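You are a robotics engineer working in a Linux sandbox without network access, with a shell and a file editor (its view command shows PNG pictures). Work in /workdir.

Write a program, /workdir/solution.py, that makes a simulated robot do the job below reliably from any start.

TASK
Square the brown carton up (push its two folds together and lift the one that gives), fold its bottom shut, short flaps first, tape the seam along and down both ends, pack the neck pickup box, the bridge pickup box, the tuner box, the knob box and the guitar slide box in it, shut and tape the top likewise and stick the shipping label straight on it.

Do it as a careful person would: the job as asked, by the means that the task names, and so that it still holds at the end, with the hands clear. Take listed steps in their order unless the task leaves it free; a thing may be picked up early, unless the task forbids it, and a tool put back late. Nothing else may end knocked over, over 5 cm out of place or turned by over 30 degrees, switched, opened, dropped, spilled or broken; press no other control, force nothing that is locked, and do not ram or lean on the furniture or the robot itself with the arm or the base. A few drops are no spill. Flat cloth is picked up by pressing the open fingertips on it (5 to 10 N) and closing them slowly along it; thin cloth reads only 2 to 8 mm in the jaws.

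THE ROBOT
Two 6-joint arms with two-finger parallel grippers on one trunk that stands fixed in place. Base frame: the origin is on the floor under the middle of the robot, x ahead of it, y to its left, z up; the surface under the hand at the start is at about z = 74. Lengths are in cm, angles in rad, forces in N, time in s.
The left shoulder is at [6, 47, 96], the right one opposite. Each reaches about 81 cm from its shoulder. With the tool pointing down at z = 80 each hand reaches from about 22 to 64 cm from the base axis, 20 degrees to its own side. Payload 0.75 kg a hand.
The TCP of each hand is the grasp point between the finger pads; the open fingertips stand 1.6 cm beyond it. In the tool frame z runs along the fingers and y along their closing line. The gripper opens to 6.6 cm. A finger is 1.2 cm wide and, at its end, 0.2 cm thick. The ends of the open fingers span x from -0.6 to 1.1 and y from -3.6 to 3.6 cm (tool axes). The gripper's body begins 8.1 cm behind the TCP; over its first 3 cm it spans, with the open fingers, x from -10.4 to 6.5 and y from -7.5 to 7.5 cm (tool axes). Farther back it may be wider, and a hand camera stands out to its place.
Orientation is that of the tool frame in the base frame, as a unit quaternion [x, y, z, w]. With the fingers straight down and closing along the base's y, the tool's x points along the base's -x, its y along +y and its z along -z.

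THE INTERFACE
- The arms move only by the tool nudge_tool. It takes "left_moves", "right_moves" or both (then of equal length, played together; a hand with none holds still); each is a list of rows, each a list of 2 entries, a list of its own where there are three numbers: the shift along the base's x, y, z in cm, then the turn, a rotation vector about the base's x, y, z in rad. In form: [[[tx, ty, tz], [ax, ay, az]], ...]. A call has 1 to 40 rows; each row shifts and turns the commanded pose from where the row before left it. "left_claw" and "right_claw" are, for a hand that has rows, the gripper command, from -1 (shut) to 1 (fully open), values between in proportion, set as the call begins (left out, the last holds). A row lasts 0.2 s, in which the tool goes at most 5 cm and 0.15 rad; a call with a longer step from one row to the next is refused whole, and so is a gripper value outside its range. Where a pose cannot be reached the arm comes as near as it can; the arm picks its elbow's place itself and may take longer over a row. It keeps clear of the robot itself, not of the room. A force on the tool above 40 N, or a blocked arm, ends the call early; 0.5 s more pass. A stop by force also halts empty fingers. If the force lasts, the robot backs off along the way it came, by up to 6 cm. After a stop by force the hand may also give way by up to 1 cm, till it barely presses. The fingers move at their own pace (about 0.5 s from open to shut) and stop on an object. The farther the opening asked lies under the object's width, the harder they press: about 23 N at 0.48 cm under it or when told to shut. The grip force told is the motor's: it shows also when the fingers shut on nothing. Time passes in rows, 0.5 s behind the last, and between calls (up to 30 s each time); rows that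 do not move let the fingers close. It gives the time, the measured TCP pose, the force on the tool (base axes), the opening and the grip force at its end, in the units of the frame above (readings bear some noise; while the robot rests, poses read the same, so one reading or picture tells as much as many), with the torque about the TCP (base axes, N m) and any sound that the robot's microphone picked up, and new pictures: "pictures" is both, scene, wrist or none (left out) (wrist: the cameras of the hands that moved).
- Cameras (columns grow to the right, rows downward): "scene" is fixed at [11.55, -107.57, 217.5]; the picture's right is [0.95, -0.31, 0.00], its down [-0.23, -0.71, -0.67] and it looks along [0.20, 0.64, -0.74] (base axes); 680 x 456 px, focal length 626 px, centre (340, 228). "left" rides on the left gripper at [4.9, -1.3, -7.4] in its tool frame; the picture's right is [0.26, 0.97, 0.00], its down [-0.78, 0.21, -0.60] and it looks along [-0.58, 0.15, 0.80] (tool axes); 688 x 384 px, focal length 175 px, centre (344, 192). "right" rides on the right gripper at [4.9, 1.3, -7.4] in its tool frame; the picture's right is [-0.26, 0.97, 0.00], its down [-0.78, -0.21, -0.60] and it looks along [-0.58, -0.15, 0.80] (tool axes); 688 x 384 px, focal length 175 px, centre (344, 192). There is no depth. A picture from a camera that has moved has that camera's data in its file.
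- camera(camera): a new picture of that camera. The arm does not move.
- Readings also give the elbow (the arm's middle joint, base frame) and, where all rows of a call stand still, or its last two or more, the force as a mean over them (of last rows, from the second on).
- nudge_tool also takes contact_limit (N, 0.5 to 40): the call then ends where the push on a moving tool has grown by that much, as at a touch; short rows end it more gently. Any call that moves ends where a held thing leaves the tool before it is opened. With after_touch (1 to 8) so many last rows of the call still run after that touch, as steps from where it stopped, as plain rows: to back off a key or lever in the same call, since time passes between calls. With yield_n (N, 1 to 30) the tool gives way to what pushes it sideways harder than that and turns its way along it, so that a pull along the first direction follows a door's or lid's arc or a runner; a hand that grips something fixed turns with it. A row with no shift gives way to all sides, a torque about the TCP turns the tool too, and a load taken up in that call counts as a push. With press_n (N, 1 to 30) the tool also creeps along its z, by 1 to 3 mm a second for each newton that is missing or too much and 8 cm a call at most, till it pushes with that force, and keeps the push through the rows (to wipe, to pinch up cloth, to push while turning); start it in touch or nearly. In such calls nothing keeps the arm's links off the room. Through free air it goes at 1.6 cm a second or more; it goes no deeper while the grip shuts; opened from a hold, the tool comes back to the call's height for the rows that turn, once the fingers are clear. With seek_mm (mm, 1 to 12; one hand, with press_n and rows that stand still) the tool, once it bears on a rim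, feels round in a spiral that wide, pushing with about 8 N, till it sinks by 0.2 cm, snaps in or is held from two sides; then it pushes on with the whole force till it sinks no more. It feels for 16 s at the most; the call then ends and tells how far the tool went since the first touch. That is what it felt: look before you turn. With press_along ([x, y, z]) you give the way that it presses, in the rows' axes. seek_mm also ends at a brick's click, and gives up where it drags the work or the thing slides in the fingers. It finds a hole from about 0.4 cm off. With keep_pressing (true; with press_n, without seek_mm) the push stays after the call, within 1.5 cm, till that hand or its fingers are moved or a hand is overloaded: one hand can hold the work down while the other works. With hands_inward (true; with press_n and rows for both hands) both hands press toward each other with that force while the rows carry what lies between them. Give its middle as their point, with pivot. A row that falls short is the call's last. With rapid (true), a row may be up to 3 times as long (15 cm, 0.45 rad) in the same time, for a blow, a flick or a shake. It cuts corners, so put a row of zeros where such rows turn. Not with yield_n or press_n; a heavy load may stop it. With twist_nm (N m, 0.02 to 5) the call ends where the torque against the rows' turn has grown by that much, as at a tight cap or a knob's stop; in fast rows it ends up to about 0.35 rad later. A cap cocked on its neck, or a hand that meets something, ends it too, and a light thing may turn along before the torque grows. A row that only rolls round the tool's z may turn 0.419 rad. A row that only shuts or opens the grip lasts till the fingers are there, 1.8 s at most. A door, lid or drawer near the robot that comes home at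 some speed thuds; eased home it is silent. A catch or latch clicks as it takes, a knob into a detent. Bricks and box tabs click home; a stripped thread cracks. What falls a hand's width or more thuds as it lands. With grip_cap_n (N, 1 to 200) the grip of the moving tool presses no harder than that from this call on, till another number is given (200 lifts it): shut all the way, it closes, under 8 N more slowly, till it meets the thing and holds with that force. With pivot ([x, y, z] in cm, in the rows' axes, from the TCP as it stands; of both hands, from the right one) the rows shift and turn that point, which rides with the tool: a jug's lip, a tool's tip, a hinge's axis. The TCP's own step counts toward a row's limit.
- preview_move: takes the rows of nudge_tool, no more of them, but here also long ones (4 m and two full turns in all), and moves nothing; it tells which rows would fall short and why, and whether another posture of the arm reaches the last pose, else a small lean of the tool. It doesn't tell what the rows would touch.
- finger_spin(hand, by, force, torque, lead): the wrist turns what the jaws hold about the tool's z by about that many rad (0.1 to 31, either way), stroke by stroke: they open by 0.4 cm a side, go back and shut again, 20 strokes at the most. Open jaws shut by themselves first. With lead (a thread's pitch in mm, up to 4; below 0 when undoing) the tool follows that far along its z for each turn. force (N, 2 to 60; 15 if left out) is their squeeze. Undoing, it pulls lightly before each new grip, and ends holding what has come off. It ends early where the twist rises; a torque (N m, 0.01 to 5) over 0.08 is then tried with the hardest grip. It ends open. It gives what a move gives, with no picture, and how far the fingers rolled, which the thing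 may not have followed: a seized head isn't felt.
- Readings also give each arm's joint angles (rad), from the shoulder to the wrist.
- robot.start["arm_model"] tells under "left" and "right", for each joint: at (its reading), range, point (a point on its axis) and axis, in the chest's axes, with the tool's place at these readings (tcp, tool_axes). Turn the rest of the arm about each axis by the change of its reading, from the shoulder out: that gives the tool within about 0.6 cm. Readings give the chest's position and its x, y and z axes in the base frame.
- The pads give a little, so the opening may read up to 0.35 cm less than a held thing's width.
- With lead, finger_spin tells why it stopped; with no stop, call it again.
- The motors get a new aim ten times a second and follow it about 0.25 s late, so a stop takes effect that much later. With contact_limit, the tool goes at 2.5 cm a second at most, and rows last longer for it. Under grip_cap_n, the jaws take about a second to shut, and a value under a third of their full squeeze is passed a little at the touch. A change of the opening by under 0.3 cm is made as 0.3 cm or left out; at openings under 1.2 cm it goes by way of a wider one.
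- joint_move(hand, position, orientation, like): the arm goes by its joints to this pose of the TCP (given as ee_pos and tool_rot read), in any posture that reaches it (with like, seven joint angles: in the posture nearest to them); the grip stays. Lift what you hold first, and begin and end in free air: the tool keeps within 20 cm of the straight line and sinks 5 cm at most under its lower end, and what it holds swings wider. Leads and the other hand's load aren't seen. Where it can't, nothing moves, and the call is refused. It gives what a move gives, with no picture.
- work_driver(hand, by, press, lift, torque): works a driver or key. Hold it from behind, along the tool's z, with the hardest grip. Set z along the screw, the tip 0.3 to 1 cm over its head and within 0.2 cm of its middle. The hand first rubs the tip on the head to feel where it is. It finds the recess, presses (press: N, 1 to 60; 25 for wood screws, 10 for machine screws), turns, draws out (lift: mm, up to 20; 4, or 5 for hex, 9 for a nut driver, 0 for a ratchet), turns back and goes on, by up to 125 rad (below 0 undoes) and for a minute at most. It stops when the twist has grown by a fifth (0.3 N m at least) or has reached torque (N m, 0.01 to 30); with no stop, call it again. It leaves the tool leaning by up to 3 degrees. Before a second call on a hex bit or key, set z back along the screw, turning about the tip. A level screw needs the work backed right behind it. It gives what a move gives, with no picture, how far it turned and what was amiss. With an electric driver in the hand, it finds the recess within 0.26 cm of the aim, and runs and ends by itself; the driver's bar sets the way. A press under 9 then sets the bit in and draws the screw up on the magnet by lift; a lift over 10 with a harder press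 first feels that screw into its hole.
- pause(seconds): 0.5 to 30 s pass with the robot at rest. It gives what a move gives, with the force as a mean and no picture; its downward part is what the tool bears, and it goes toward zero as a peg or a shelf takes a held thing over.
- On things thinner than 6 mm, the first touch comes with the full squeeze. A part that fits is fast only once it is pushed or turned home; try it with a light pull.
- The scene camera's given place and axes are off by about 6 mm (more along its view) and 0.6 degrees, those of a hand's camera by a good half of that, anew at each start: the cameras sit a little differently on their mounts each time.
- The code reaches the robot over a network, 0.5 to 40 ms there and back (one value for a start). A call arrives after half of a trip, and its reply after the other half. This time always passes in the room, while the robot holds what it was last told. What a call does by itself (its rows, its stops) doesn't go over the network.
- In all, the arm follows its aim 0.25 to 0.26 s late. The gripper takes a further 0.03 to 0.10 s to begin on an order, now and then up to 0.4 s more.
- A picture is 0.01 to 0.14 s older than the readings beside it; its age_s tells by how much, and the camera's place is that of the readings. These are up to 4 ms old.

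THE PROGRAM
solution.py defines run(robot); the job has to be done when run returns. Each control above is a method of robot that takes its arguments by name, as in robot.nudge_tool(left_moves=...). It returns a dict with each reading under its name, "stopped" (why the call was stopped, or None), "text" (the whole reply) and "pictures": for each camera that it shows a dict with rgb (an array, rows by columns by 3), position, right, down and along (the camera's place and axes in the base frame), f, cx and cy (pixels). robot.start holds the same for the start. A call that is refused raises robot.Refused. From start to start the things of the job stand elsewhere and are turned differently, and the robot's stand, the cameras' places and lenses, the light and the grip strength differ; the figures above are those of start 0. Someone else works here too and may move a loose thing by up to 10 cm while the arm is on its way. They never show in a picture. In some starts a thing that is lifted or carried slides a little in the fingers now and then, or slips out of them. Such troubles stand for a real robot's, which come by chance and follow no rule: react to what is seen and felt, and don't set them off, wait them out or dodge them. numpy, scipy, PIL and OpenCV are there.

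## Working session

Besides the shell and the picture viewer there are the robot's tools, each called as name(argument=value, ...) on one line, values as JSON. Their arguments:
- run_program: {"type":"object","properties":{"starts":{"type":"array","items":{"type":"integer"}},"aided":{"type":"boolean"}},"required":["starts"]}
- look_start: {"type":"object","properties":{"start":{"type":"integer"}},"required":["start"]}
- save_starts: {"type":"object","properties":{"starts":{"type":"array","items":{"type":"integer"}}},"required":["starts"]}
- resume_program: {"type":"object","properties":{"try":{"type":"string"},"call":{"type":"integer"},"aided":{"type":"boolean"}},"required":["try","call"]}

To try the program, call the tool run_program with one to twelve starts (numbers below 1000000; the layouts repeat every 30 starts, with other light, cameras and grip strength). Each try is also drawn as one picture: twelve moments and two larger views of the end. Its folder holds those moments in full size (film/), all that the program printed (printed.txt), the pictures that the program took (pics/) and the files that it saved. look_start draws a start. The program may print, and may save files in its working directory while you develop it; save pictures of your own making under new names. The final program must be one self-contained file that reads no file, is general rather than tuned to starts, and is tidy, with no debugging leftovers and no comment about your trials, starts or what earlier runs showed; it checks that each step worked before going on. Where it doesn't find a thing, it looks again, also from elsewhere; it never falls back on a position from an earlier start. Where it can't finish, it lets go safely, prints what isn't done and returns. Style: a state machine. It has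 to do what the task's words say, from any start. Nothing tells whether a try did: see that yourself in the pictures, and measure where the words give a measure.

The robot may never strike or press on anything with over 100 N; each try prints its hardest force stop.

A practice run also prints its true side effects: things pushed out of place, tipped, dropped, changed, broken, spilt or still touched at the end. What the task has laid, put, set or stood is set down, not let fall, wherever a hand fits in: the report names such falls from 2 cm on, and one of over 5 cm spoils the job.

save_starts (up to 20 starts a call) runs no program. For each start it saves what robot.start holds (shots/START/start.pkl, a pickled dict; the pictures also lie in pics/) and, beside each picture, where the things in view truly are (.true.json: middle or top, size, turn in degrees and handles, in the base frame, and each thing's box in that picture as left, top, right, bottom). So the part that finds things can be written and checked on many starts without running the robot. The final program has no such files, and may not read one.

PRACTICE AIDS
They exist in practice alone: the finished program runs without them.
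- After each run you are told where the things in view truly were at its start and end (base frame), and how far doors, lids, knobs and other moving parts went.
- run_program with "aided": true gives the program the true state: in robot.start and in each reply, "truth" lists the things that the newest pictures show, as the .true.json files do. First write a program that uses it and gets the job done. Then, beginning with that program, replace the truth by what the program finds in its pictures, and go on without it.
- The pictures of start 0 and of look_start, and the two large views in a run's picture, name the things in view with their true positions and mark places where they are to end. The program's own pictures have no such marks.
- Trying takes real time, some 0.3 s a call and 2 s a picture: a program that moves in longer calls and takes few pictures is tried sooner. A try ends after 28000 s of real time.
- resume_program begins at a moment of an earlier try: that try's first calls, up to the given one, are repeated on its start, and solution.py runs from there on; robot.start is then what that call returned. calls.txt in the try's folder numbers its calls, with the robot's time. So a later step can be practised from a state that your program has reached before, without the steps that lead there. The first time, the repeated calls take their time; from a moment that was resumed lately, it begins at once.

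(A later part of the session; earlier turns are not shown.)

```bash
cd /workdir && ls && wc -l src/*.py && cat src/core.py
```

```text
__pycache__
c.py
cat2.py
geo.py
kin.py
last.sh
log.txt
mk.sh
mock.py
mont.py
pics
q.py
runs
shots
solution.py
src
start0
tab.py
top.py
util.py
  327 src/core.py
   45 src/dev.py
   26 src/e1.py
   23 src/e10.py
   10 src/e11.py
   36 src/e12.py
   32 src/e13.py
   36 src/e14.py
   21 src/e15.py
   19 src/e16.py
   22 src/e2.py
   19 src/e3.py
   14 src/e4.py
   21 src/e5.py
   15 src/e6.py
   24 src/e7.py
   12 src/e8.py
   10 src/e9.py
    6 src/gunx.py
    7 src/r1.py
    6 src/r2.py
    9 src/r3.py
    8 src/r4.py
   44 src/roll.py
   55 src/roll_old.py
   55 src/roll_station.py
  107 src/shut.py
   51 src/shut_mirror.py
   43 src/shut_old.py
   76 src/square.py
    9 src/t1.py
   24 src/t2.py
   12 src/t3.py
   71 src/tape.py
   48 src/truth.py
   15 src/tx.py
  100 src/xbase.py
   35 src/xkin.py
 1493 total
import re

import numpy as np
import cv2
from scipy.optimize import least_squares
from scipy.spatial.transform import Rotation

HANDS = ('left', 'right')
UP = np.array([0., 0., 1.])
TABLE = 74.0


# ---------------------------------------------------------------- geometry

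def rot(v):
    return Rotation.from_rotvec(v).as_matrix()


def rotvec(R):
    return Rotation.from_matrix(R).as_rotvec()


def Rx(deg):
    return rot([np.radians(deg), 0, 0])


def Ry(deg):
    return rot([0, np.radians(deg), 0])


def Rz(deg):
    return rot([0, 0, np.radians(deg)])


def vec(*a):
    return np.array(a, float)


def unit(v):
    return np.asarray(v, float) / np.linalg.norm(v)


def heading(v):
    return np.degrees(np.arctan2(v[1], v[0]))


def wrap(deg, period=360):
    return (deg + period / 2) % period - period / 2


class Pose:
    """A rigid frame: a point p and the axes R."""

    def __init__(self, p=(0, 0, 0), R=np.eye(3)):
        self.p, self.R = np.array(p, float), np.array(R, float)

    def __matmul__(self, other):
        return Pose(self.p + self.R @ other.p, self.R @ other.R)

    def __call__(self, *x):
        return np.asarray(x[0] if len(x) == 1 else x, float) @ self.R.T + self.p

    def __add__(self, shift):
        return Pose(self.p + shift, self.R)

    def __sub__(self, shift):
        return Pose(self.p - shift, self.R)

    def inv(self):
        return Pose(-self.R.T @ self.p, self.R.T)

    def local(self, x):
        return (np.asarray(x, float) - self.p) @ self.R

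    def toward(self, other, t):
        return Pose(self.p + t * (other.p - self.p), rot(t * rotvec(other.R @ self.R.T)) @ self.R)

    def gap(self, other):
        """Distance in cm and angle in rad to another pose."""
        return np.linalg.norm(other.p - self.p), np.linalg.norm(rotvec(other.R @ self.R.T))

    @property
    def yaw(self):
        return heading(self.R[:, 0])


def tool(azimuth, tilt, roll=0):
    """Tool axes: fingers `tilt` degrees off straight down, towards `azimuth`."""
    return Rz(azimuth) @ Ry(-tilt) @ np.diag([-1., 1., -1.]) @ Rz(roll)


TIP = vec(0.25, 0, 1.6)


def place(point, R, part=TIP):
    """The tool pose that brings `part` (tool frame) to `point`."""
    return Pose(np.asarray(point, float) - R @ np.asarray(part, float), R)


# ---------------------------------------------------------------- the arms

class Arm:
    """Kinematics of one arm, and the play that friction leaves in its joints."""
    UPPER, FORE, HAND, BEND = 30.59, 30.0, 19.98, 0.1965
    LOW = vec(-3.054, -1.815, 0.035, -3.054, -1.83, -3.054)
    HIGH = vec(3.054, 1.2217, 3.106, 3.054, 2.199, 3.054)

    def __init__(self, name):
        self.name = name
        self.shoulder = vec(6, 47 if name == 'left' else -47, 96)
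        self.signs = vec(-1, 1, 1, -1, 1, -1) if name == 'left' else np.ones(6)
        self.q = self.sent = self.pose = self.goal = None

    def read(self, reply):
        self.pose = Pose(reply[self.name + '_ee_pos'],
                         Rotation.from_quat(reply[self.name + '_tool_rot']).as_matrix())
        told = np.delete(reply[self.name + '_joint angles'], 2) * self.signs
        q = self.joints(self.pose, told)
        self.q = told if q is None else q
        self.width = reply[self.name + '_grip_width']
        self.force = np.array(reply[self.name + '_wrist_force'])

    def forward(self, q):
        a, b, base = q[1] + self.BEND, q[1] + q[2], rot([0, 0, q[0]])
        wrist = self.shoulder + base @ (self.UPPER * vec(np.sin(a), 0, np.cos(a))
                                        + self.FORE * vec(np.sin(b), 0, np.cos(b)))
        R = base @ rot([0, b, 0]) @ rot([0, 0, q[3]]) @ rot([0, q[4], 0]) @ rot([0, 0, q[5]])
        return Pose(wrist + self.HAND * R[:, 2], R)

    def joints(self, pose, near=None):
        """Joint angles for a pose (the wrist posture closest to `near`), or None."""
        w = pose.p - self.HAND * pose.R[:, 2] - self.shoulder
        c = (w @ w - self.UPPER ** 2 - self.FORE ** 2) / (2 * self.UPPER * self.FORE)
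        if abs(c) > 1:
            return None
        yaw, e = np.arctan2(w[1], w[0]), np.arccos(c)
        a = np.arctan2(np.hypot(w[0], w[1]), w[2]) - np.arctan2(self.FORE * np.sin(e), self.UPPER + self.FORE * c)
        M = (rot([0, 0, yaw]) @ rot([0, a + e, 0])).T @ pose.R
        q = vec(yaw, a - self.BEND, e + self.BEND, np.arctan2(M[1, 2], M[0, 2]),
                np.arccos(np.clip(M[2, 2], -1, 1)), np.arctan2(M[2, 1], -M[2, 0]))
        if near is None:
            return q
        flipped = q * [1, 1, 1, 1, -1, 1] + [0, 0, 0, np.pi, 0, np.pi]
        both = [near + wrap(x - near, 2 * np.pi) for x in (q, flipped)]
        return min(both, key=lambda x: np.abs(x - near).sum())

    def margin(self, pose):
        """How far (rad) the nearest joint is from its limit; negative out of reach."""
        q = self.joints(pose)
        if q is None:
            return -1.
        return min((q - self.LOW).min(), (self.HIGH - q).min(), q[2] - self.BEND - 0.25)

    def play(self, q):
        """Per joint: the sag under gravity and half the width of the friction band."""
        a = np.sin(q[1] + self.BEND)
        return vec(0, 22 * a - 6, 4, 0, 2, 0) * 1e-3, vec(3, 7 + 9.5 * abs(a), 7, 3, 3, 3) * 1e-3

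    def rows(self, poses):
        """Rows that lead the tool through `poses`, each joint led past its friction."""
        sag, band = self.play(self.q)
        q = anchor = self.joints(self.goal, self.q)
        side = np.clip((self.sent + sag - q) / band, -1, 1)
        last, rows = self.forward(self.sent), []
        for pose in poses:
            q = self.joints(pose, q)
            if q is None:
                raise Failed('the %s hand cannot reach %s' % (self.name, pose.p.round()))
            moved = np.abs(q - anchor) > 0.002
            side = np.where(moved, np.sign(q - anchor), side)
            anchor = np.where(moved, q, anchor)
            sag, band = self.play(q)
            self.sent = q - sag + side * band
            aim = self.forward(self.sent)
            aim = last.toward(aim, 1 / max(1, *np.divide(last.gap(aim), (4.9, .148))))
            rows.append([(aim.p - last.p).tolist(), rotvec(aim.R @ last.R.T).tolist()])
            last = aim
        self.goal, self.side = poses[-1], side
        return rows

    def relearn(self, before):
        """After a free move: explain the pose reached by the friction band alone."""
        sag, band = self.play(self.q)
        slid = (self.q - before) * self.side > 0.004
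        inside = np.clip((self.sent + sag - self.q) / band, -0.8, 0.8)
        self.sent = self.q - sag + band * np.where(slid, self.side, inside)
        self.goal = self.pose

    def bear(self, along, force):
        """After a press: the command lies beyond the friction band, in the pressing direction."""
        sag, band = self.play(self.q)
        J = np.array([self.forward(self.q + 1e-3 * e).p - self.forward(self.q).p for e in np.eye(6)]) * 10
        torque = J @ unit(along) * force
        self.side = np.clip(torque / 0.5, -1, 1)
        self.sent, self.goal = self.q - sag + band * self.side, self.pose

    def reset(self):
        self.sent, self.goal, self.side = self.q.copy(), self.pose, np.zeros(6)


class Failed(Exception):
    """A step did not work."""


class Body:
    """Both arms, moved by target poses."""
    STILL = [[0, 0, 0], [0, 0, 0]]

    def __init__(self, robot):
        self.robot = robot
        self.arm = {h: Arm(h) for h in HANDS}
        self.left, self.right = self.arm['left'], self.arm['right']
        self.take(robot.start)
        for arm in self.arm.values():
            arm.reset()

    def take(self, reply):
        self.reply = reply
        for arm in self.arm.values():
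            arm.read(reply)
        return reply

    def nudge(self, **args):
        return self.take(self.robot.nudge_tool(**args))

    def move(self, left=None, right=None, step=2.5, turn=0.11, free=True, wait=0, holding=False, **args):
        """Goes through a pose or a list of poses per hand.

        With `free` false the hand may bear on something, and what it falls short is kept as a push.
        """
        paths = {h: p if isinstance(p, list) else [p] for h, p in zip(HANDS, (left, right)) if p is not None}
        legs = max(map(len, paths.values()))
        paths = {h: [self.arm[h].goal] + p + p[-1:] * (legs - len(p)) for h, p in paths.items()}
        dense = {h: [] for h in paths}
        for i in range(legs):
            gaps = [p[i].gap(p[i + 1]) for p in paths.values()]
            n = int(np.ceil(max(max(d / step, a / turn, 1e-6) for d, a in gaps)))
            for h, p in paths.items():
                dense[h] += [p[i].toward(p[i + 1], (k + 1) / n) for k in range(n)]
        for h in dense:
            dense[h] += dense[h][-1:] * wait
        done = 0
        while done < len(dense[h]):
            before = {h: self.arm[h].q for h in dense}
            self.nudge(**{h + '_moves': self.arm[h].rows(p[done:done + 40]) for h, p in dense.items()}, **args)
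            why = self.reply['stopped'] or 'out of reach' in self.reply['text'] and 'a pose is out of reach'
            if not why:
                done += 40
                continue
            for h in dense:
                self.arm[h].reset()
            if holding or 'left the tool' not in why:
                raise Failed(why)
            done += int(re.search(r'row (\d+)', why).group(1))
        if free:
            for h in dense:
                self.arm[h].relearn(before[h])

    def reach(self, left=None, right=None, tolerance=0.2, tries=3, **args):
        """A free move, corrected until the hands are within `tolerance` of their last poses."""
        self.move(left, right, **args)
        ends = {h: p[-1] if isinstance(p, list) else p for h, p in zip(HANDS, (left, right)) if p is not None}
        for _ in range(tries):
            off = {h: p for h, p in ends.items() if np.any(np.array(self.arm[h].pose.gap(p)) > [tolerance, 0.025])}
            if not off:
                break
            self.move(**off)

    def travel(self, height, left=None, right=None, **args):
        """Up to `height` (of the fingertips), across by the joints, and down to the poses."""
        paths = {}
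        for h, end in zip(HANDS, (left, right)):
            if end is None:
                continue
            arm = self.arm[h]
            a, b = (p + UP * max(0, height - p(TIP)[2]) for p in (arm.goal, end))
            qa, qb = arm.joints(a, arm.q), arm.joints(b)
            if qa is None or qb is None:
                raise Failed('the %s hand cannot reach %s' % (h, end.p.round()))
            across = [arm.forward(qa + (qb - qa) * t) for t in np.linspace(0, 1, 7)]
            paths[h] = [p + UP * max(0, height - p(TIP)[2]) for p in across] + [end]
        self.move(step=4, turn=0.13, **paths, **args)

    def swing(self, hand, pose, bend, **args):
        """Goes by the joints to a pose, with the wrist bent down (1) or up (-1)."""
        arm = self.arm[hand]
        start, end = arm.joints(arm.goal, arm.q), arm.joints(pose, vec(0, 0, 0, 0, bend, 0))
        if end is None:
            raise Failed('the %s hand cannot reach %s' % (hand, pose.p.round()))
        if start[4] * end[4] < 0:
            before, after = (np.r_[(start + t * (end - start))[:3], 0, side * .45, end[3] + end[5]] for t, side in ((.5, -bend), (.5, bend)))
            self.sweep(hand, start, before, **args)
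            goal = arm.forward(after)
            self.take(self.robot.joint_move(hand=hand, position=goal.p.tolist(), orientation=Rotation.from_matrix(goal.R).as_quat().tolist(),
                                            like=np.insert(after * arm.signs, 2, 0).tolist()))
            arm.reset()
            start = arm.q
        self.sweep(hand, start, end, **args)

    def sweep(self, hand, start, end, **args):
        shares = np.linspace(0, 1, 2 + int(np.abs(end - start).max() / .35))[1:]
        self.move(**{hand: [self.arm[hand].forward(start + (end - start) * t) for t in shares]}, step=4, turn=.13, **args)

    def grip(self, wait=4, **claws):
        """Sets the openings (cm; 0 shuts) of the named hands, which stay where they are."""
        args = {k: claws.pop(k) for k in list(claws) if k not in HANDS}
        for h, width in claws.items():
            args[h + '_claw'] = claw(width)
            args[h + '_moves'] = [self.STILL] * wait
        self.nudge(**args)

    def press(self, hand, force, along=-UP, rows=12, keep=False):
        """Creeps along a direction until the hand pushes with `force`, then runs the rows (or so many still ones)."""
        extra = {'keep_pressing': True} if keep else {}
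        rows = [self.STILL] * rows if isinstance(rows, int) else rows
        self.nudge(**{hand + '_moves': rows}, press_n=force, press_along=list(map(float, along)), **extra)
        self.arm[hand].bear(along, force)

    def rub(self, hand, poses, force, along=-UP, keep=False, **args):
        """Goes through poses while pushing with `force` along a direction."""
        extra = {'keep_pressing': True} if keep else {}
        self.move(**{hand: poses}, free=False, press_n=force, press_along=list(map(float, along)), **extra, **args)
        self.arm[hand].bear(along, force)


def claw(width):
    return float(np.clip(width / 3.3 - 1, -1, 1))
```

```bash
cd /workdir && cat src/square.py src/roll.py src/shut.py src/tape.py
```

```text
# ---------------------------------------------------------------- the job

LONG, WIDE, DEEP, FLAP = 22.6, 16.6, 10.1, 8.0
LOWER = vec(0.25, -3.3, 1.6)
REST = {'left': place((36, 36, 102), tool(-25, 10, 0)), 'right': place((36, -32, 102), tool(25, 10, 0))}
GRIP = place((-4.6, -1.76, -.9), tool(0, 35, 0), (0, 0, 0))
PARK = Pose((52, -64, 76.9), Rz(-50))
BENCH = Pose((50.5, 2, TABLE), Rz(-90))


class Squaring:
    def floor(self, hand, part=TIP):
        """Touches what lies under a fingertip; gives the height at which it is felt."""
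        self.press(hand, 5)
        return self.arm[hand].pose(part)[2] - TABLE

    def take_gun(self):
        hold = self.see_gun() @ GRIP
        self.travel(90, right=hold + UP * 5, right_claw=claw(5.4))
        self.reach(right=hold, step=1)
        self.grip(right=0, wait=6); sh(self,'right','gun')
        self.move(right=hold + UP * 10)

    def lay_gun(self, spot):
        hold = spot @ GRIP
        self.travel(84, right=hold + UP * 1.5)
        self.press('right', 5); sh(self,'right','lay')
        self.grip(right=5.4)
        self.move(right=hold + UP * 10)

    def carry_flat(self):
        middle = Pose((8, 0, 0))
        now, want = self.see_flat() @ middle, BENCH @ middle
        left = lambda u, w: place((u, 0, w), tool(25, 8, 0))
        right = lambda u, w: place((u, 0, w), tool(155, 18, 100))
        self.travel(86, left=now @ left(-20.6, 1.5), right=now @ right(21, 1.5), left_claw=-1, right_claw=-1)
        wl, wr = self.floor('left') + .1, self.floor('right') + .3; print('floors', wl, wr)
        self.move(left=now @ left(-20.6, wl), right=now @ right(21, wr))
        left, right = left(-18.3, wl), right(17.6, wr)
        self.move(left=now @ left, right=now @ right, step=.6, free=False); sh(self,'left',F=now); sh(self,'right',F=now)
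        half = Pose((now.p[0], (now.p[1] + want.p[1]) / 2, TABLE), now.R)
        path = [half] + [half.toward(want, t) for t in (.25, .5, .75, 1)]
        self.move(left=[p @ left for p in path], right=[p @ right for p in path], step=.9, free=False); sh(self,'left',F=want); sh(self,'right',F=want)
        self.move(left=want @ (left + (-2.5, 0, 1)), right=want @ (right + (3, 0, 1)))
        P = self.see_flat(); print('carry', want.p - now.p, now.yaw, 'left over', P(middle.p) - want.p, P.yaw)

    def open_tube(self):
        P = self.see_flat()
        U, V, Y = P.R[:, 0], P.R[:, 1], P.yaw + 90
        lift = tool(Y + 70, 20, 105)
        pin = lambda v, w: place(P(2.3, v, w), tool(Y, 54, 90))
        self.travel(84, left=pin(-9, 2.8), right=place(P(28.5, -3, 1.5), lift, LOWER), left_claw=-1, right_claw=1)
        low, floor = self.floor('left') - 1.15, self.floor('right', LOWER); print('floors', low, floor)
        self.move(left=[pin(-9, low + 3), pin(-14.2, low + 3)], right=place(P(28.5, -3, floor + .3), lift, LOWER))
        self.reach(left=pin(-14.2, low + .5), tolerance=.15)
        self.move(left=pin(-12.3, low + .45), step=.5)
        self.move(left=[pin(-11.7, low + .15), pin(-11.2, low - .2)], step=.2, free=False)
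        self.press('left', 12, keep=True, rows=8); sh(self,'left','pin',F=P)
        P = self.see_flat()

        def arc(a):
            t = min(1, a / 45)
            R = tool(Y + 70, np.interp(a, (0, 30, 90, 150), (20, 50, 50, 32)), 105)
            return place(P(vec(11, -3, floor) + Ry(-a) @ vec(15.5 - 2 * t, 0, -.15 * t)), R, LOWER)
        self.move(right=arc(0) + UP * .2 - U * .3, step=.5, free=False)
        self.move(right=[arc(a) for a in (5, 10, 15, 20, 30, 45)], step=.7, free=False); ang(self,'45'); assert self.see_tube()[1]>25
        angle = 45
        for _ in range(5):
            self.move(right=[arc(a) for a in np.linspace(angle, 136, 8)], step=1.3, free=False, wait=15); ang(self,'top')
            self.move(right=[arc(a) for a in np.linspace(136, 68, 8)], step=.9, free=False); ang(self,'rest')
            if self.see_tube()[1] > 88:
                break
            angle = 68
        self.move(right=self.right.goal + U * 4, left=[self.left.goal + UP, self.left.goal + UP * 6 - V * 3]); ang(self,'free')


SIDE = {'left': 1, 'right': -1}
STATION = Pose((42, -15.5, TABLE), Rz(36))
MIDDLE = Pose((42, 0, TABLE))
HOLD = 3.3
ON_SKIRT, ON_BOTTOM = DEEP / 2 + FLAP + .05, DEEP / 2 + .2


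def level(K):
    """The level frame at the carton's middle whose y runs along its length, to the left."""
    u = K.R[:, 0]
    return Pose(K.p, Rz(wrap(heading(u) + 90, 180)))


def clasp(hand, out=0., z=HOLD, lean=16):
    """The pose of a hand whose pads' ends bear on an end wall, in the level frame."""
    s = SIDE[hand]
    return place((0, s * (LONG / 2 + out), z), tool(-90 * s, 90 - lean))


def pinch(hand, bend=0., back=0., tilt=-14, x=2.5):
    """The pose of a hand on a short flap of the upright carton, bent inward by `bend` degrees."""
    s = SIDE[hand]
    return Pose((x, s * 11.15, 4.7), Rx(s * bend)) @ Pose((0, 0, 5.6 + back), tool(0, tilt))


class Turning:
    def stand_up(self, end, bend):
        F = level(self.see_box()) @ Pose(R=Ry(-90))
        both = lambda *frames, **how: {h: [f @ pinch(h, **how) for f in frames] for h in HANDS}
        self.travel(92, **{h: p[0] for h, p in both(F, back=6.5).items()}, left_claw=claw(5), right_claw=claw(5))
        self.reach(**both(F), step=1.2)
        self.grip(left=0, right=0, wait=6); sh(self,'left',F=F); sh(self,'right',F=F); self.see_box()
        high = TABLE + 17
        a, b = F + UP * (high - F.p[2]), end + UP * (high - end.p[2])
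        self.move(**both(a), step=1.2); self.K = a @ Pose(R=Rz(-90)); assert self.see_box().p[2] > high - 3
        self.move(**{h: [(a.toward(b, t) - UP * 2 * t ** 3) @ pinch(h, -25 * t ** 3) for t in np.linspace(0, 1, 10)[1:]] for h in HANDS}, step=1.5, turn=.08); self.see_box()
        self.move(**both(end, bend=-25), step=.6, free=False); self.K = end @ Pose(R=Rz(-90)); self.see_box()

    def let_go(self, F):
        loose = {h: F @ Pose(pinch(h, -3).p, pinch(h, -25).R) for h in HANDS}
        self.move(**loose, step=.8, left_claw=1, right_claw=1); self.see_box()
        self.move(**{h: p + UP * 5.5 for h, p in loose.items()}, step=1.2); self.see_box()


def prod(hand, y, z):
    """A hand with its shut fingertips over the middle of a short flap."""
    s = SIDE[hand]
    return place((0, s * y, z), tool(-90 * s, 42))


def fork(y, z, lean=0., gap=4., x=-6.1):
    """The left hand astride the near long flap, its inner fingertip at (x, y, z) over the short flap."""
    return place((x, y, z), Ry(lean) @ tool(-90, 42), (.25, gap / 2, 1.6))


def on_long(side, angle, y, r=6., off=.5):
    """A point just outside the near (-1) or far (1) long flap when it is folded by `angle`."""
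    return vec(side * 8.15, y, 5.05) + Ry(-side * angle) @ vec(side * off, 0, r)


def span(z):
    """The left hand with its open fingertips on either side of the seam."""
    return place((0, 5, z), tool(-90, 38))


class Shutting:
    def st(b, tag, F):
        print(tag, *['%s %s %s %.0f w%.1f' % (h[0], F.local(b.arm[h].pose(TIP)), b.arm[h].force.round(), np.degrees(b.arm[h].pose.gap(b.arm[h].goal)[1]), b.arm[h].width) for h in HANDS]); b.see_box()

    def tuck(self):
        F = level(self.see_box())
        both = lambda *steps: {h: [F @ prod(h, *a) for a in steps] for h in HANDS}
        forks = lambda *steps: [F @ fork(*a) for a in steps]
        self.move(**{h: [self.arm[h].goal + vec(0, SIDE[h] * 4, 0), F @ prod(h, 17, 14), F @ prod(h, 14.5, 10)] for h in HANDS}, left_claw=-1, right_claw=-1)
        self.move(**both((13.5, 10), (7.5, 9.5), (6.3, 7), (6.8, 3.2)), step=.9, free=False); self.st('down', F)
        self.move(left=[F @ prod('left', 7.5, 9), F @ prod('left', 14, 9.5)], step=1.5); self.st('up', F)
        self.reach(left=forks((14, 9)), left_claw=claw(4))
        self.move(left=forks((7.3, 8.5), (7.3, 3.6)), step=.9, free=False); self.st('fork', F)
        self.move(left=forks((7.3, 3.6, 15, 3), (7.3, 3.6, 28, 3)), turn=.06, free=False, left_claw=claw(3)); self.st(30, F)
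        self.move(left=forks((7.3, 3.9, 40, 1.4, -6.3), (7.3, 4.4, 54, 1.4, -6.3)), turn=.05, free=False, left_claw=claw(1.4)); self.st(47, F)
        self.press('left', 12, keep=True, rows=5); self.st('anchor', F)
        self.move(right=[F @ prod('right', 7, 8), F @ prod('right', 12, 16)], step=1.5); self.st('out', F)
        F = level(self.see_box())
        far = lambda a, off=.5, r=7.: F @ place(on_long(1, a, -max(0, a - 45) / 40, r, off), tool(75, 46))
        self.move(right=[far(0, 3) + vec(-2, -9, 5), far(0, 3) + vec(0, -3, 4), far(0, 3)]); self.st('far', F)
        self.move(right=[far(a) for a in (0, 15, 30)], step=.6, free=False); self.st(30, F)
        self.move(right=[far(a) for a in (45, 60, 75, 92)], step=.6, free=False); self.st(90, F)
        self.move(right=[far(60), far(35, 1)], step=1.2); self.st('off', F)
        F = level(self.see_box())
        self.move(right=[far(a, r=6.3) for a in (45, 60, 75, 92)], step=.8, free=False); self.st(90, F)
        self.press('right', 14, keep=True, rows=6); self.st('pressed', F)
        out = self.left.pose + self.left.pose.R @ vec(0, 0, -.6) + UP * .4
        self.move(left=[out, out + F.R[:, 1] * 8], step=.8, left_claw=claw(3)); self.st('left out', F)
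        F = level(self.see_box())
        near = lambda a, off=.5, r=6.8: F @ place(on_long(-1, a, 5.5, r, off), tool(-90, 44))
        self.move(left=[near(0, 2) + vec(0, 11, 0), near(0, 2)], left_claw=-1); self.st('near', F)
        self.move(left=[near(a) for a in (10, 25, 45)], step=.6, free=False); self.st(45, F)
        self.move(left=[near(a, r=6.5) for a in (60, 78, 96)], step=.6, free=False); self.st(88, F)
        self.press('left', 14, rows=6); self.st('held', F)
        self.move(left=[near(70), near(40), near(40) + vec(0, 10, 3)], right=[far(70), far(40), far(40) + vec(0, -14, 3)]); self.st('free', F)

    def hold_shut(self):
        F = level(self.see_box())
        self.swing('left', F @ (span(14) + (0, 10, 0)), 1, left_claw=1)
        self.move(left=F @ span(11.5))
        self.reach(left=F @ span(11))
        self.move(left=F @ span(5.3), step=.7, free=False); self.st('span', F)
        self.press('left', 16, keep=True, rows=6); self.st('held', F)


class Carrying:
    def close_in(self, at, F, squeeze, left_width):
        """`at(out)` gives the poses of both hands, that far off the end walls."""
        for h, p in at(4).items():
            self.swing(h, p + UP * 5, -SIDE[h], **{h + '_claw': claw(left_width if h == 'left' else 6.6)})
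        self.reach(**at(1.5))
        self.move(**at(-squeeze), step=.6, free=False); self.st('clasp', F)

    def open_out(self, F):
        self.move(**{h: F @ clasp(h, 2) for h in HANDS}, step=.6); self.st('loose', F)
        self.move(**{h: F @ clasp(h, 4, 14) for h in HANDS})

    def shift(self, to, squeeze=1.8):
        F = level(self.see_box())
        end = to + UP * (F.p[2] - TABLE)
        both = lambda *frames: {h: [f @ clasp(h, -squeeze) for f in frames] for h in HANDS}
        self.close_in(lambda out: {h: F @ clasp(h, out) for h in HANDS}, F, squeeze, 6.6)
        self.move(**both(F + UP * 2.5), step=.6, free=False); self.st('lifted', F)
        self.move(**both(*[F.toward(end, t) + UP * 2.5 for t in np.linspace(0, 1, 6)]), step=1, turn=.06, free=False); self.K = end @ Pose(R=Rz(-90)); self.st('over', end)
        self.move(**both(end), step=.5, free=False); self.st('down', end)
        self.open_out(end)

    def flip(self, to, squeeze=1.8):
        F = level(self.see_box())
        start, end = F - UP * (HOLD - 1), to + UP * (ON_BOTTOM + HOLD)

        def pair(G, angle, out=-squeeze):
            lean = np.interp(angle, (0, 90, 180), (-14, -6, 16))
            return {'left': G @ clasp('left', out, 0), 'right': G @ Pose(R=Ry(180 - angle)) @ clasp('right', out, 0, lean)}
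        both = lambda *steps: {h: [pair(*a)[h] for a in steps] for h in HANDS}
        self.close_in(lambda out: pair(start, 0, out), F, squeeze, 0)
        a, b = (G + UP * (TABLE + 16.5 - G.p[2]) for G in (start, end))
        self.move(**both((a, 0)), step=.8, free=False); self.st('lifted', F)
        self.move(**both(*[(a.toward(b, t), 0) for t in np.linspace(0, 1, 6)]), step=1.2, turn=.06, free=False); self.st('over', end)
        for k in (0, 90):
            self.move(**both(*[(b, k + t) for t in np.linspace(0, 90, 7)]), turn=.07, free=False); self.K = end @ Pose(R=Rz(-90)) - UP * HOLD; self.st('turned', end)
        self.move(**both((end + UP * 2, 180)), step=1, free=False); self.st('low', end)
        self.move(**both((end, 180)), step=.4, free=False); self.st('down', end)
        self.open_out(end - UP * HOLD)


ROLLER = vec(14.1, -5, 0)
WIELD = place((-4.6, -1.76, -.9), tool(0, 38, 180), (0, 0, 0))


def gun_at(roller, lean):
    """The upright gun with its roller at a point, its handle leaning `lean` degrees towards +y."""
    return place(roller, Rx(-lean) @ np.array([[0, 0, -1], [0, -1, 0], [-1, 0, 0.]]), ROLLER)


class Taping:
    def heard(b): return ' '.join(l for l in b.reply['text'].split('\n') if l.startswith('heard'))

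    def roller_off(b, tag, F, *cams):
        G = b.right.pose @ WIELD.inv(); x = F.R.T @ G.R[:, 0]; read = F.local(G(ROLLER))
        g = things(b, *(cams or ('scene',))).get('red tape gun'); s = ''; true = None
        if g and not MOCK:
            c, h = F.local(g['centre']), F.local(g['handles'][0]); d = h - c; L = np.degrees(np.arctan2(d[1], d[2])) - 10.6; a = np.radians(L)
            true = c + vec(-d[0] * 1.5, 5 * np.cos(a) - 14.1 * np.sin(a), -14.1 * np.cos(a) - 5 * np.sin(a)); s = 'true %s L=%.0f' % (true, L)
        print(tag, 't', b.reply['time_s'], 'roller', read, 'L=%.0f' % np.degrees(np.arctan2(-x[1], -x[2])), 'F', b.right.force.round(), 'w', b.right.width, s)
        if true is not None: b.off = true - read - (.2, 0, 0)

    def wield(self):
        hold = self.see_gun() @ WIELD
        self.travel(92, right=hold + UP * 5, right_claw=claw(5.4))
        self.reach(right=hold, step=1)
        self.grip(right=0, wait=6); sh(self,'right','gun')
        self.move(right=hold + UP * 22)

    def tape(self):
        F = level(self.see_box()); self.off = vec(0, 0, 0); Y = F.R[:, 1]
        at = lambda y, z, lean: F @ gun_at(vec(0, y, z) - self.off, lean) @ WIELD
        cal = lambda tag, *c: self.roller_off(tag, F, *c)
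        self.swing('right', at(-18, 9, -45), 1); cal('up', 'left', 'right', 'scene')
        self.reach(right=at(-15.5, .3, -52)); cal('before', 'left', 'right', 'scene')
        self.reach(right=at(-13.6, .3, -52))
        self.press('right', 6, Y); cal('wall', 'right', 'scene')
        self.rub('right', at(-12.6, 4, -52), 5, Y, step=.3)
        self.move(right=[at(-13, 6.8, -48), at(-11.8, 7.6, -35), at(-9.5, 7.4, -15)], step=.5, turn=.05); cal('over', 'left', 'right', 'scene')
        self.move(right=at(-9.3, 7, -15), step=.5)
        self.press('right', 5, rows=8)
        self.rub('right', at(-2.5, 6.4, -15), 5, step=.3); cal('along', 'left', 'right', 'scene')
        L = self.left.goal
        hold = lambda F: F @ place((4.9, 7.5, 5.3), tool(-140, 54))
        self.move(left=[L + UP * 2, L + F.R @ vec(3, 4, 3), hold(F) + F.R @ vec(1, 1, 2.5)], left_claw=-1)
        G = level(self.see_box())
        self.reach(left=hold(G) + UP * 1.2); sh(self,'left',F=G)
        self.press('left', 16, keep=True); self.see_box(); sh(self,'left',F=G)
        self.rub('right', at(3, 6.4, -12), 5, step=.3)
        self.rub('right', at(8.5, 6.4, 8), 5, step=.3); cal('along')
        height = lambda: F.local((self.right.pose @ WIELD.inv())(ROLLER))[2]
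        top = height()
        for y in np.arange(10, 14.1, .6):
            self.rub('right', at(y, height() + self.off[2], 10), 5, step=.2, wait=2); print('edge', y, F.local((self.right.pose @ WIELD.inv())(ROLLER)) + self.off)
            if height() < top - .4: break
        cal('edge')
        self.move(right=[at(13.2, 6.6, 20), at(13.9, 6, 40), at(14, 4.8, 58)], step=.5, turn=.05); cal('round'); self.see_box()
        self.move(right=at(13.4, 4.3, 58), step=.4)
        self.press('right', 5, -Y); cal('wall')
        self.rub('right', at(12.6, -1, 58), 5, -Y, step=.3); cal('down', 'right', 'scene'); self.see_box(); sh(self,'left',F=G)
        self.move(right=[at(15.5, -.5, 54), at(16, 11, 35)], step=1); print(self.heard())
        self.move(right=[at(5, 11, 0), at(-18, 10, -45)]); cal('away', 'left', 'scene')

    def rest_gun(self, spot):
        hold = spot @ WIELD
        self.swing('right', hold + UP * 22, 1)
        self.reach(right=hold + UP * 2.5)
        self.press('right', 5, rows=16); sh(self,'right','lay')
        self.grip(right=5.4)
        self.move(right=self.right.goal + UP * 12)
```

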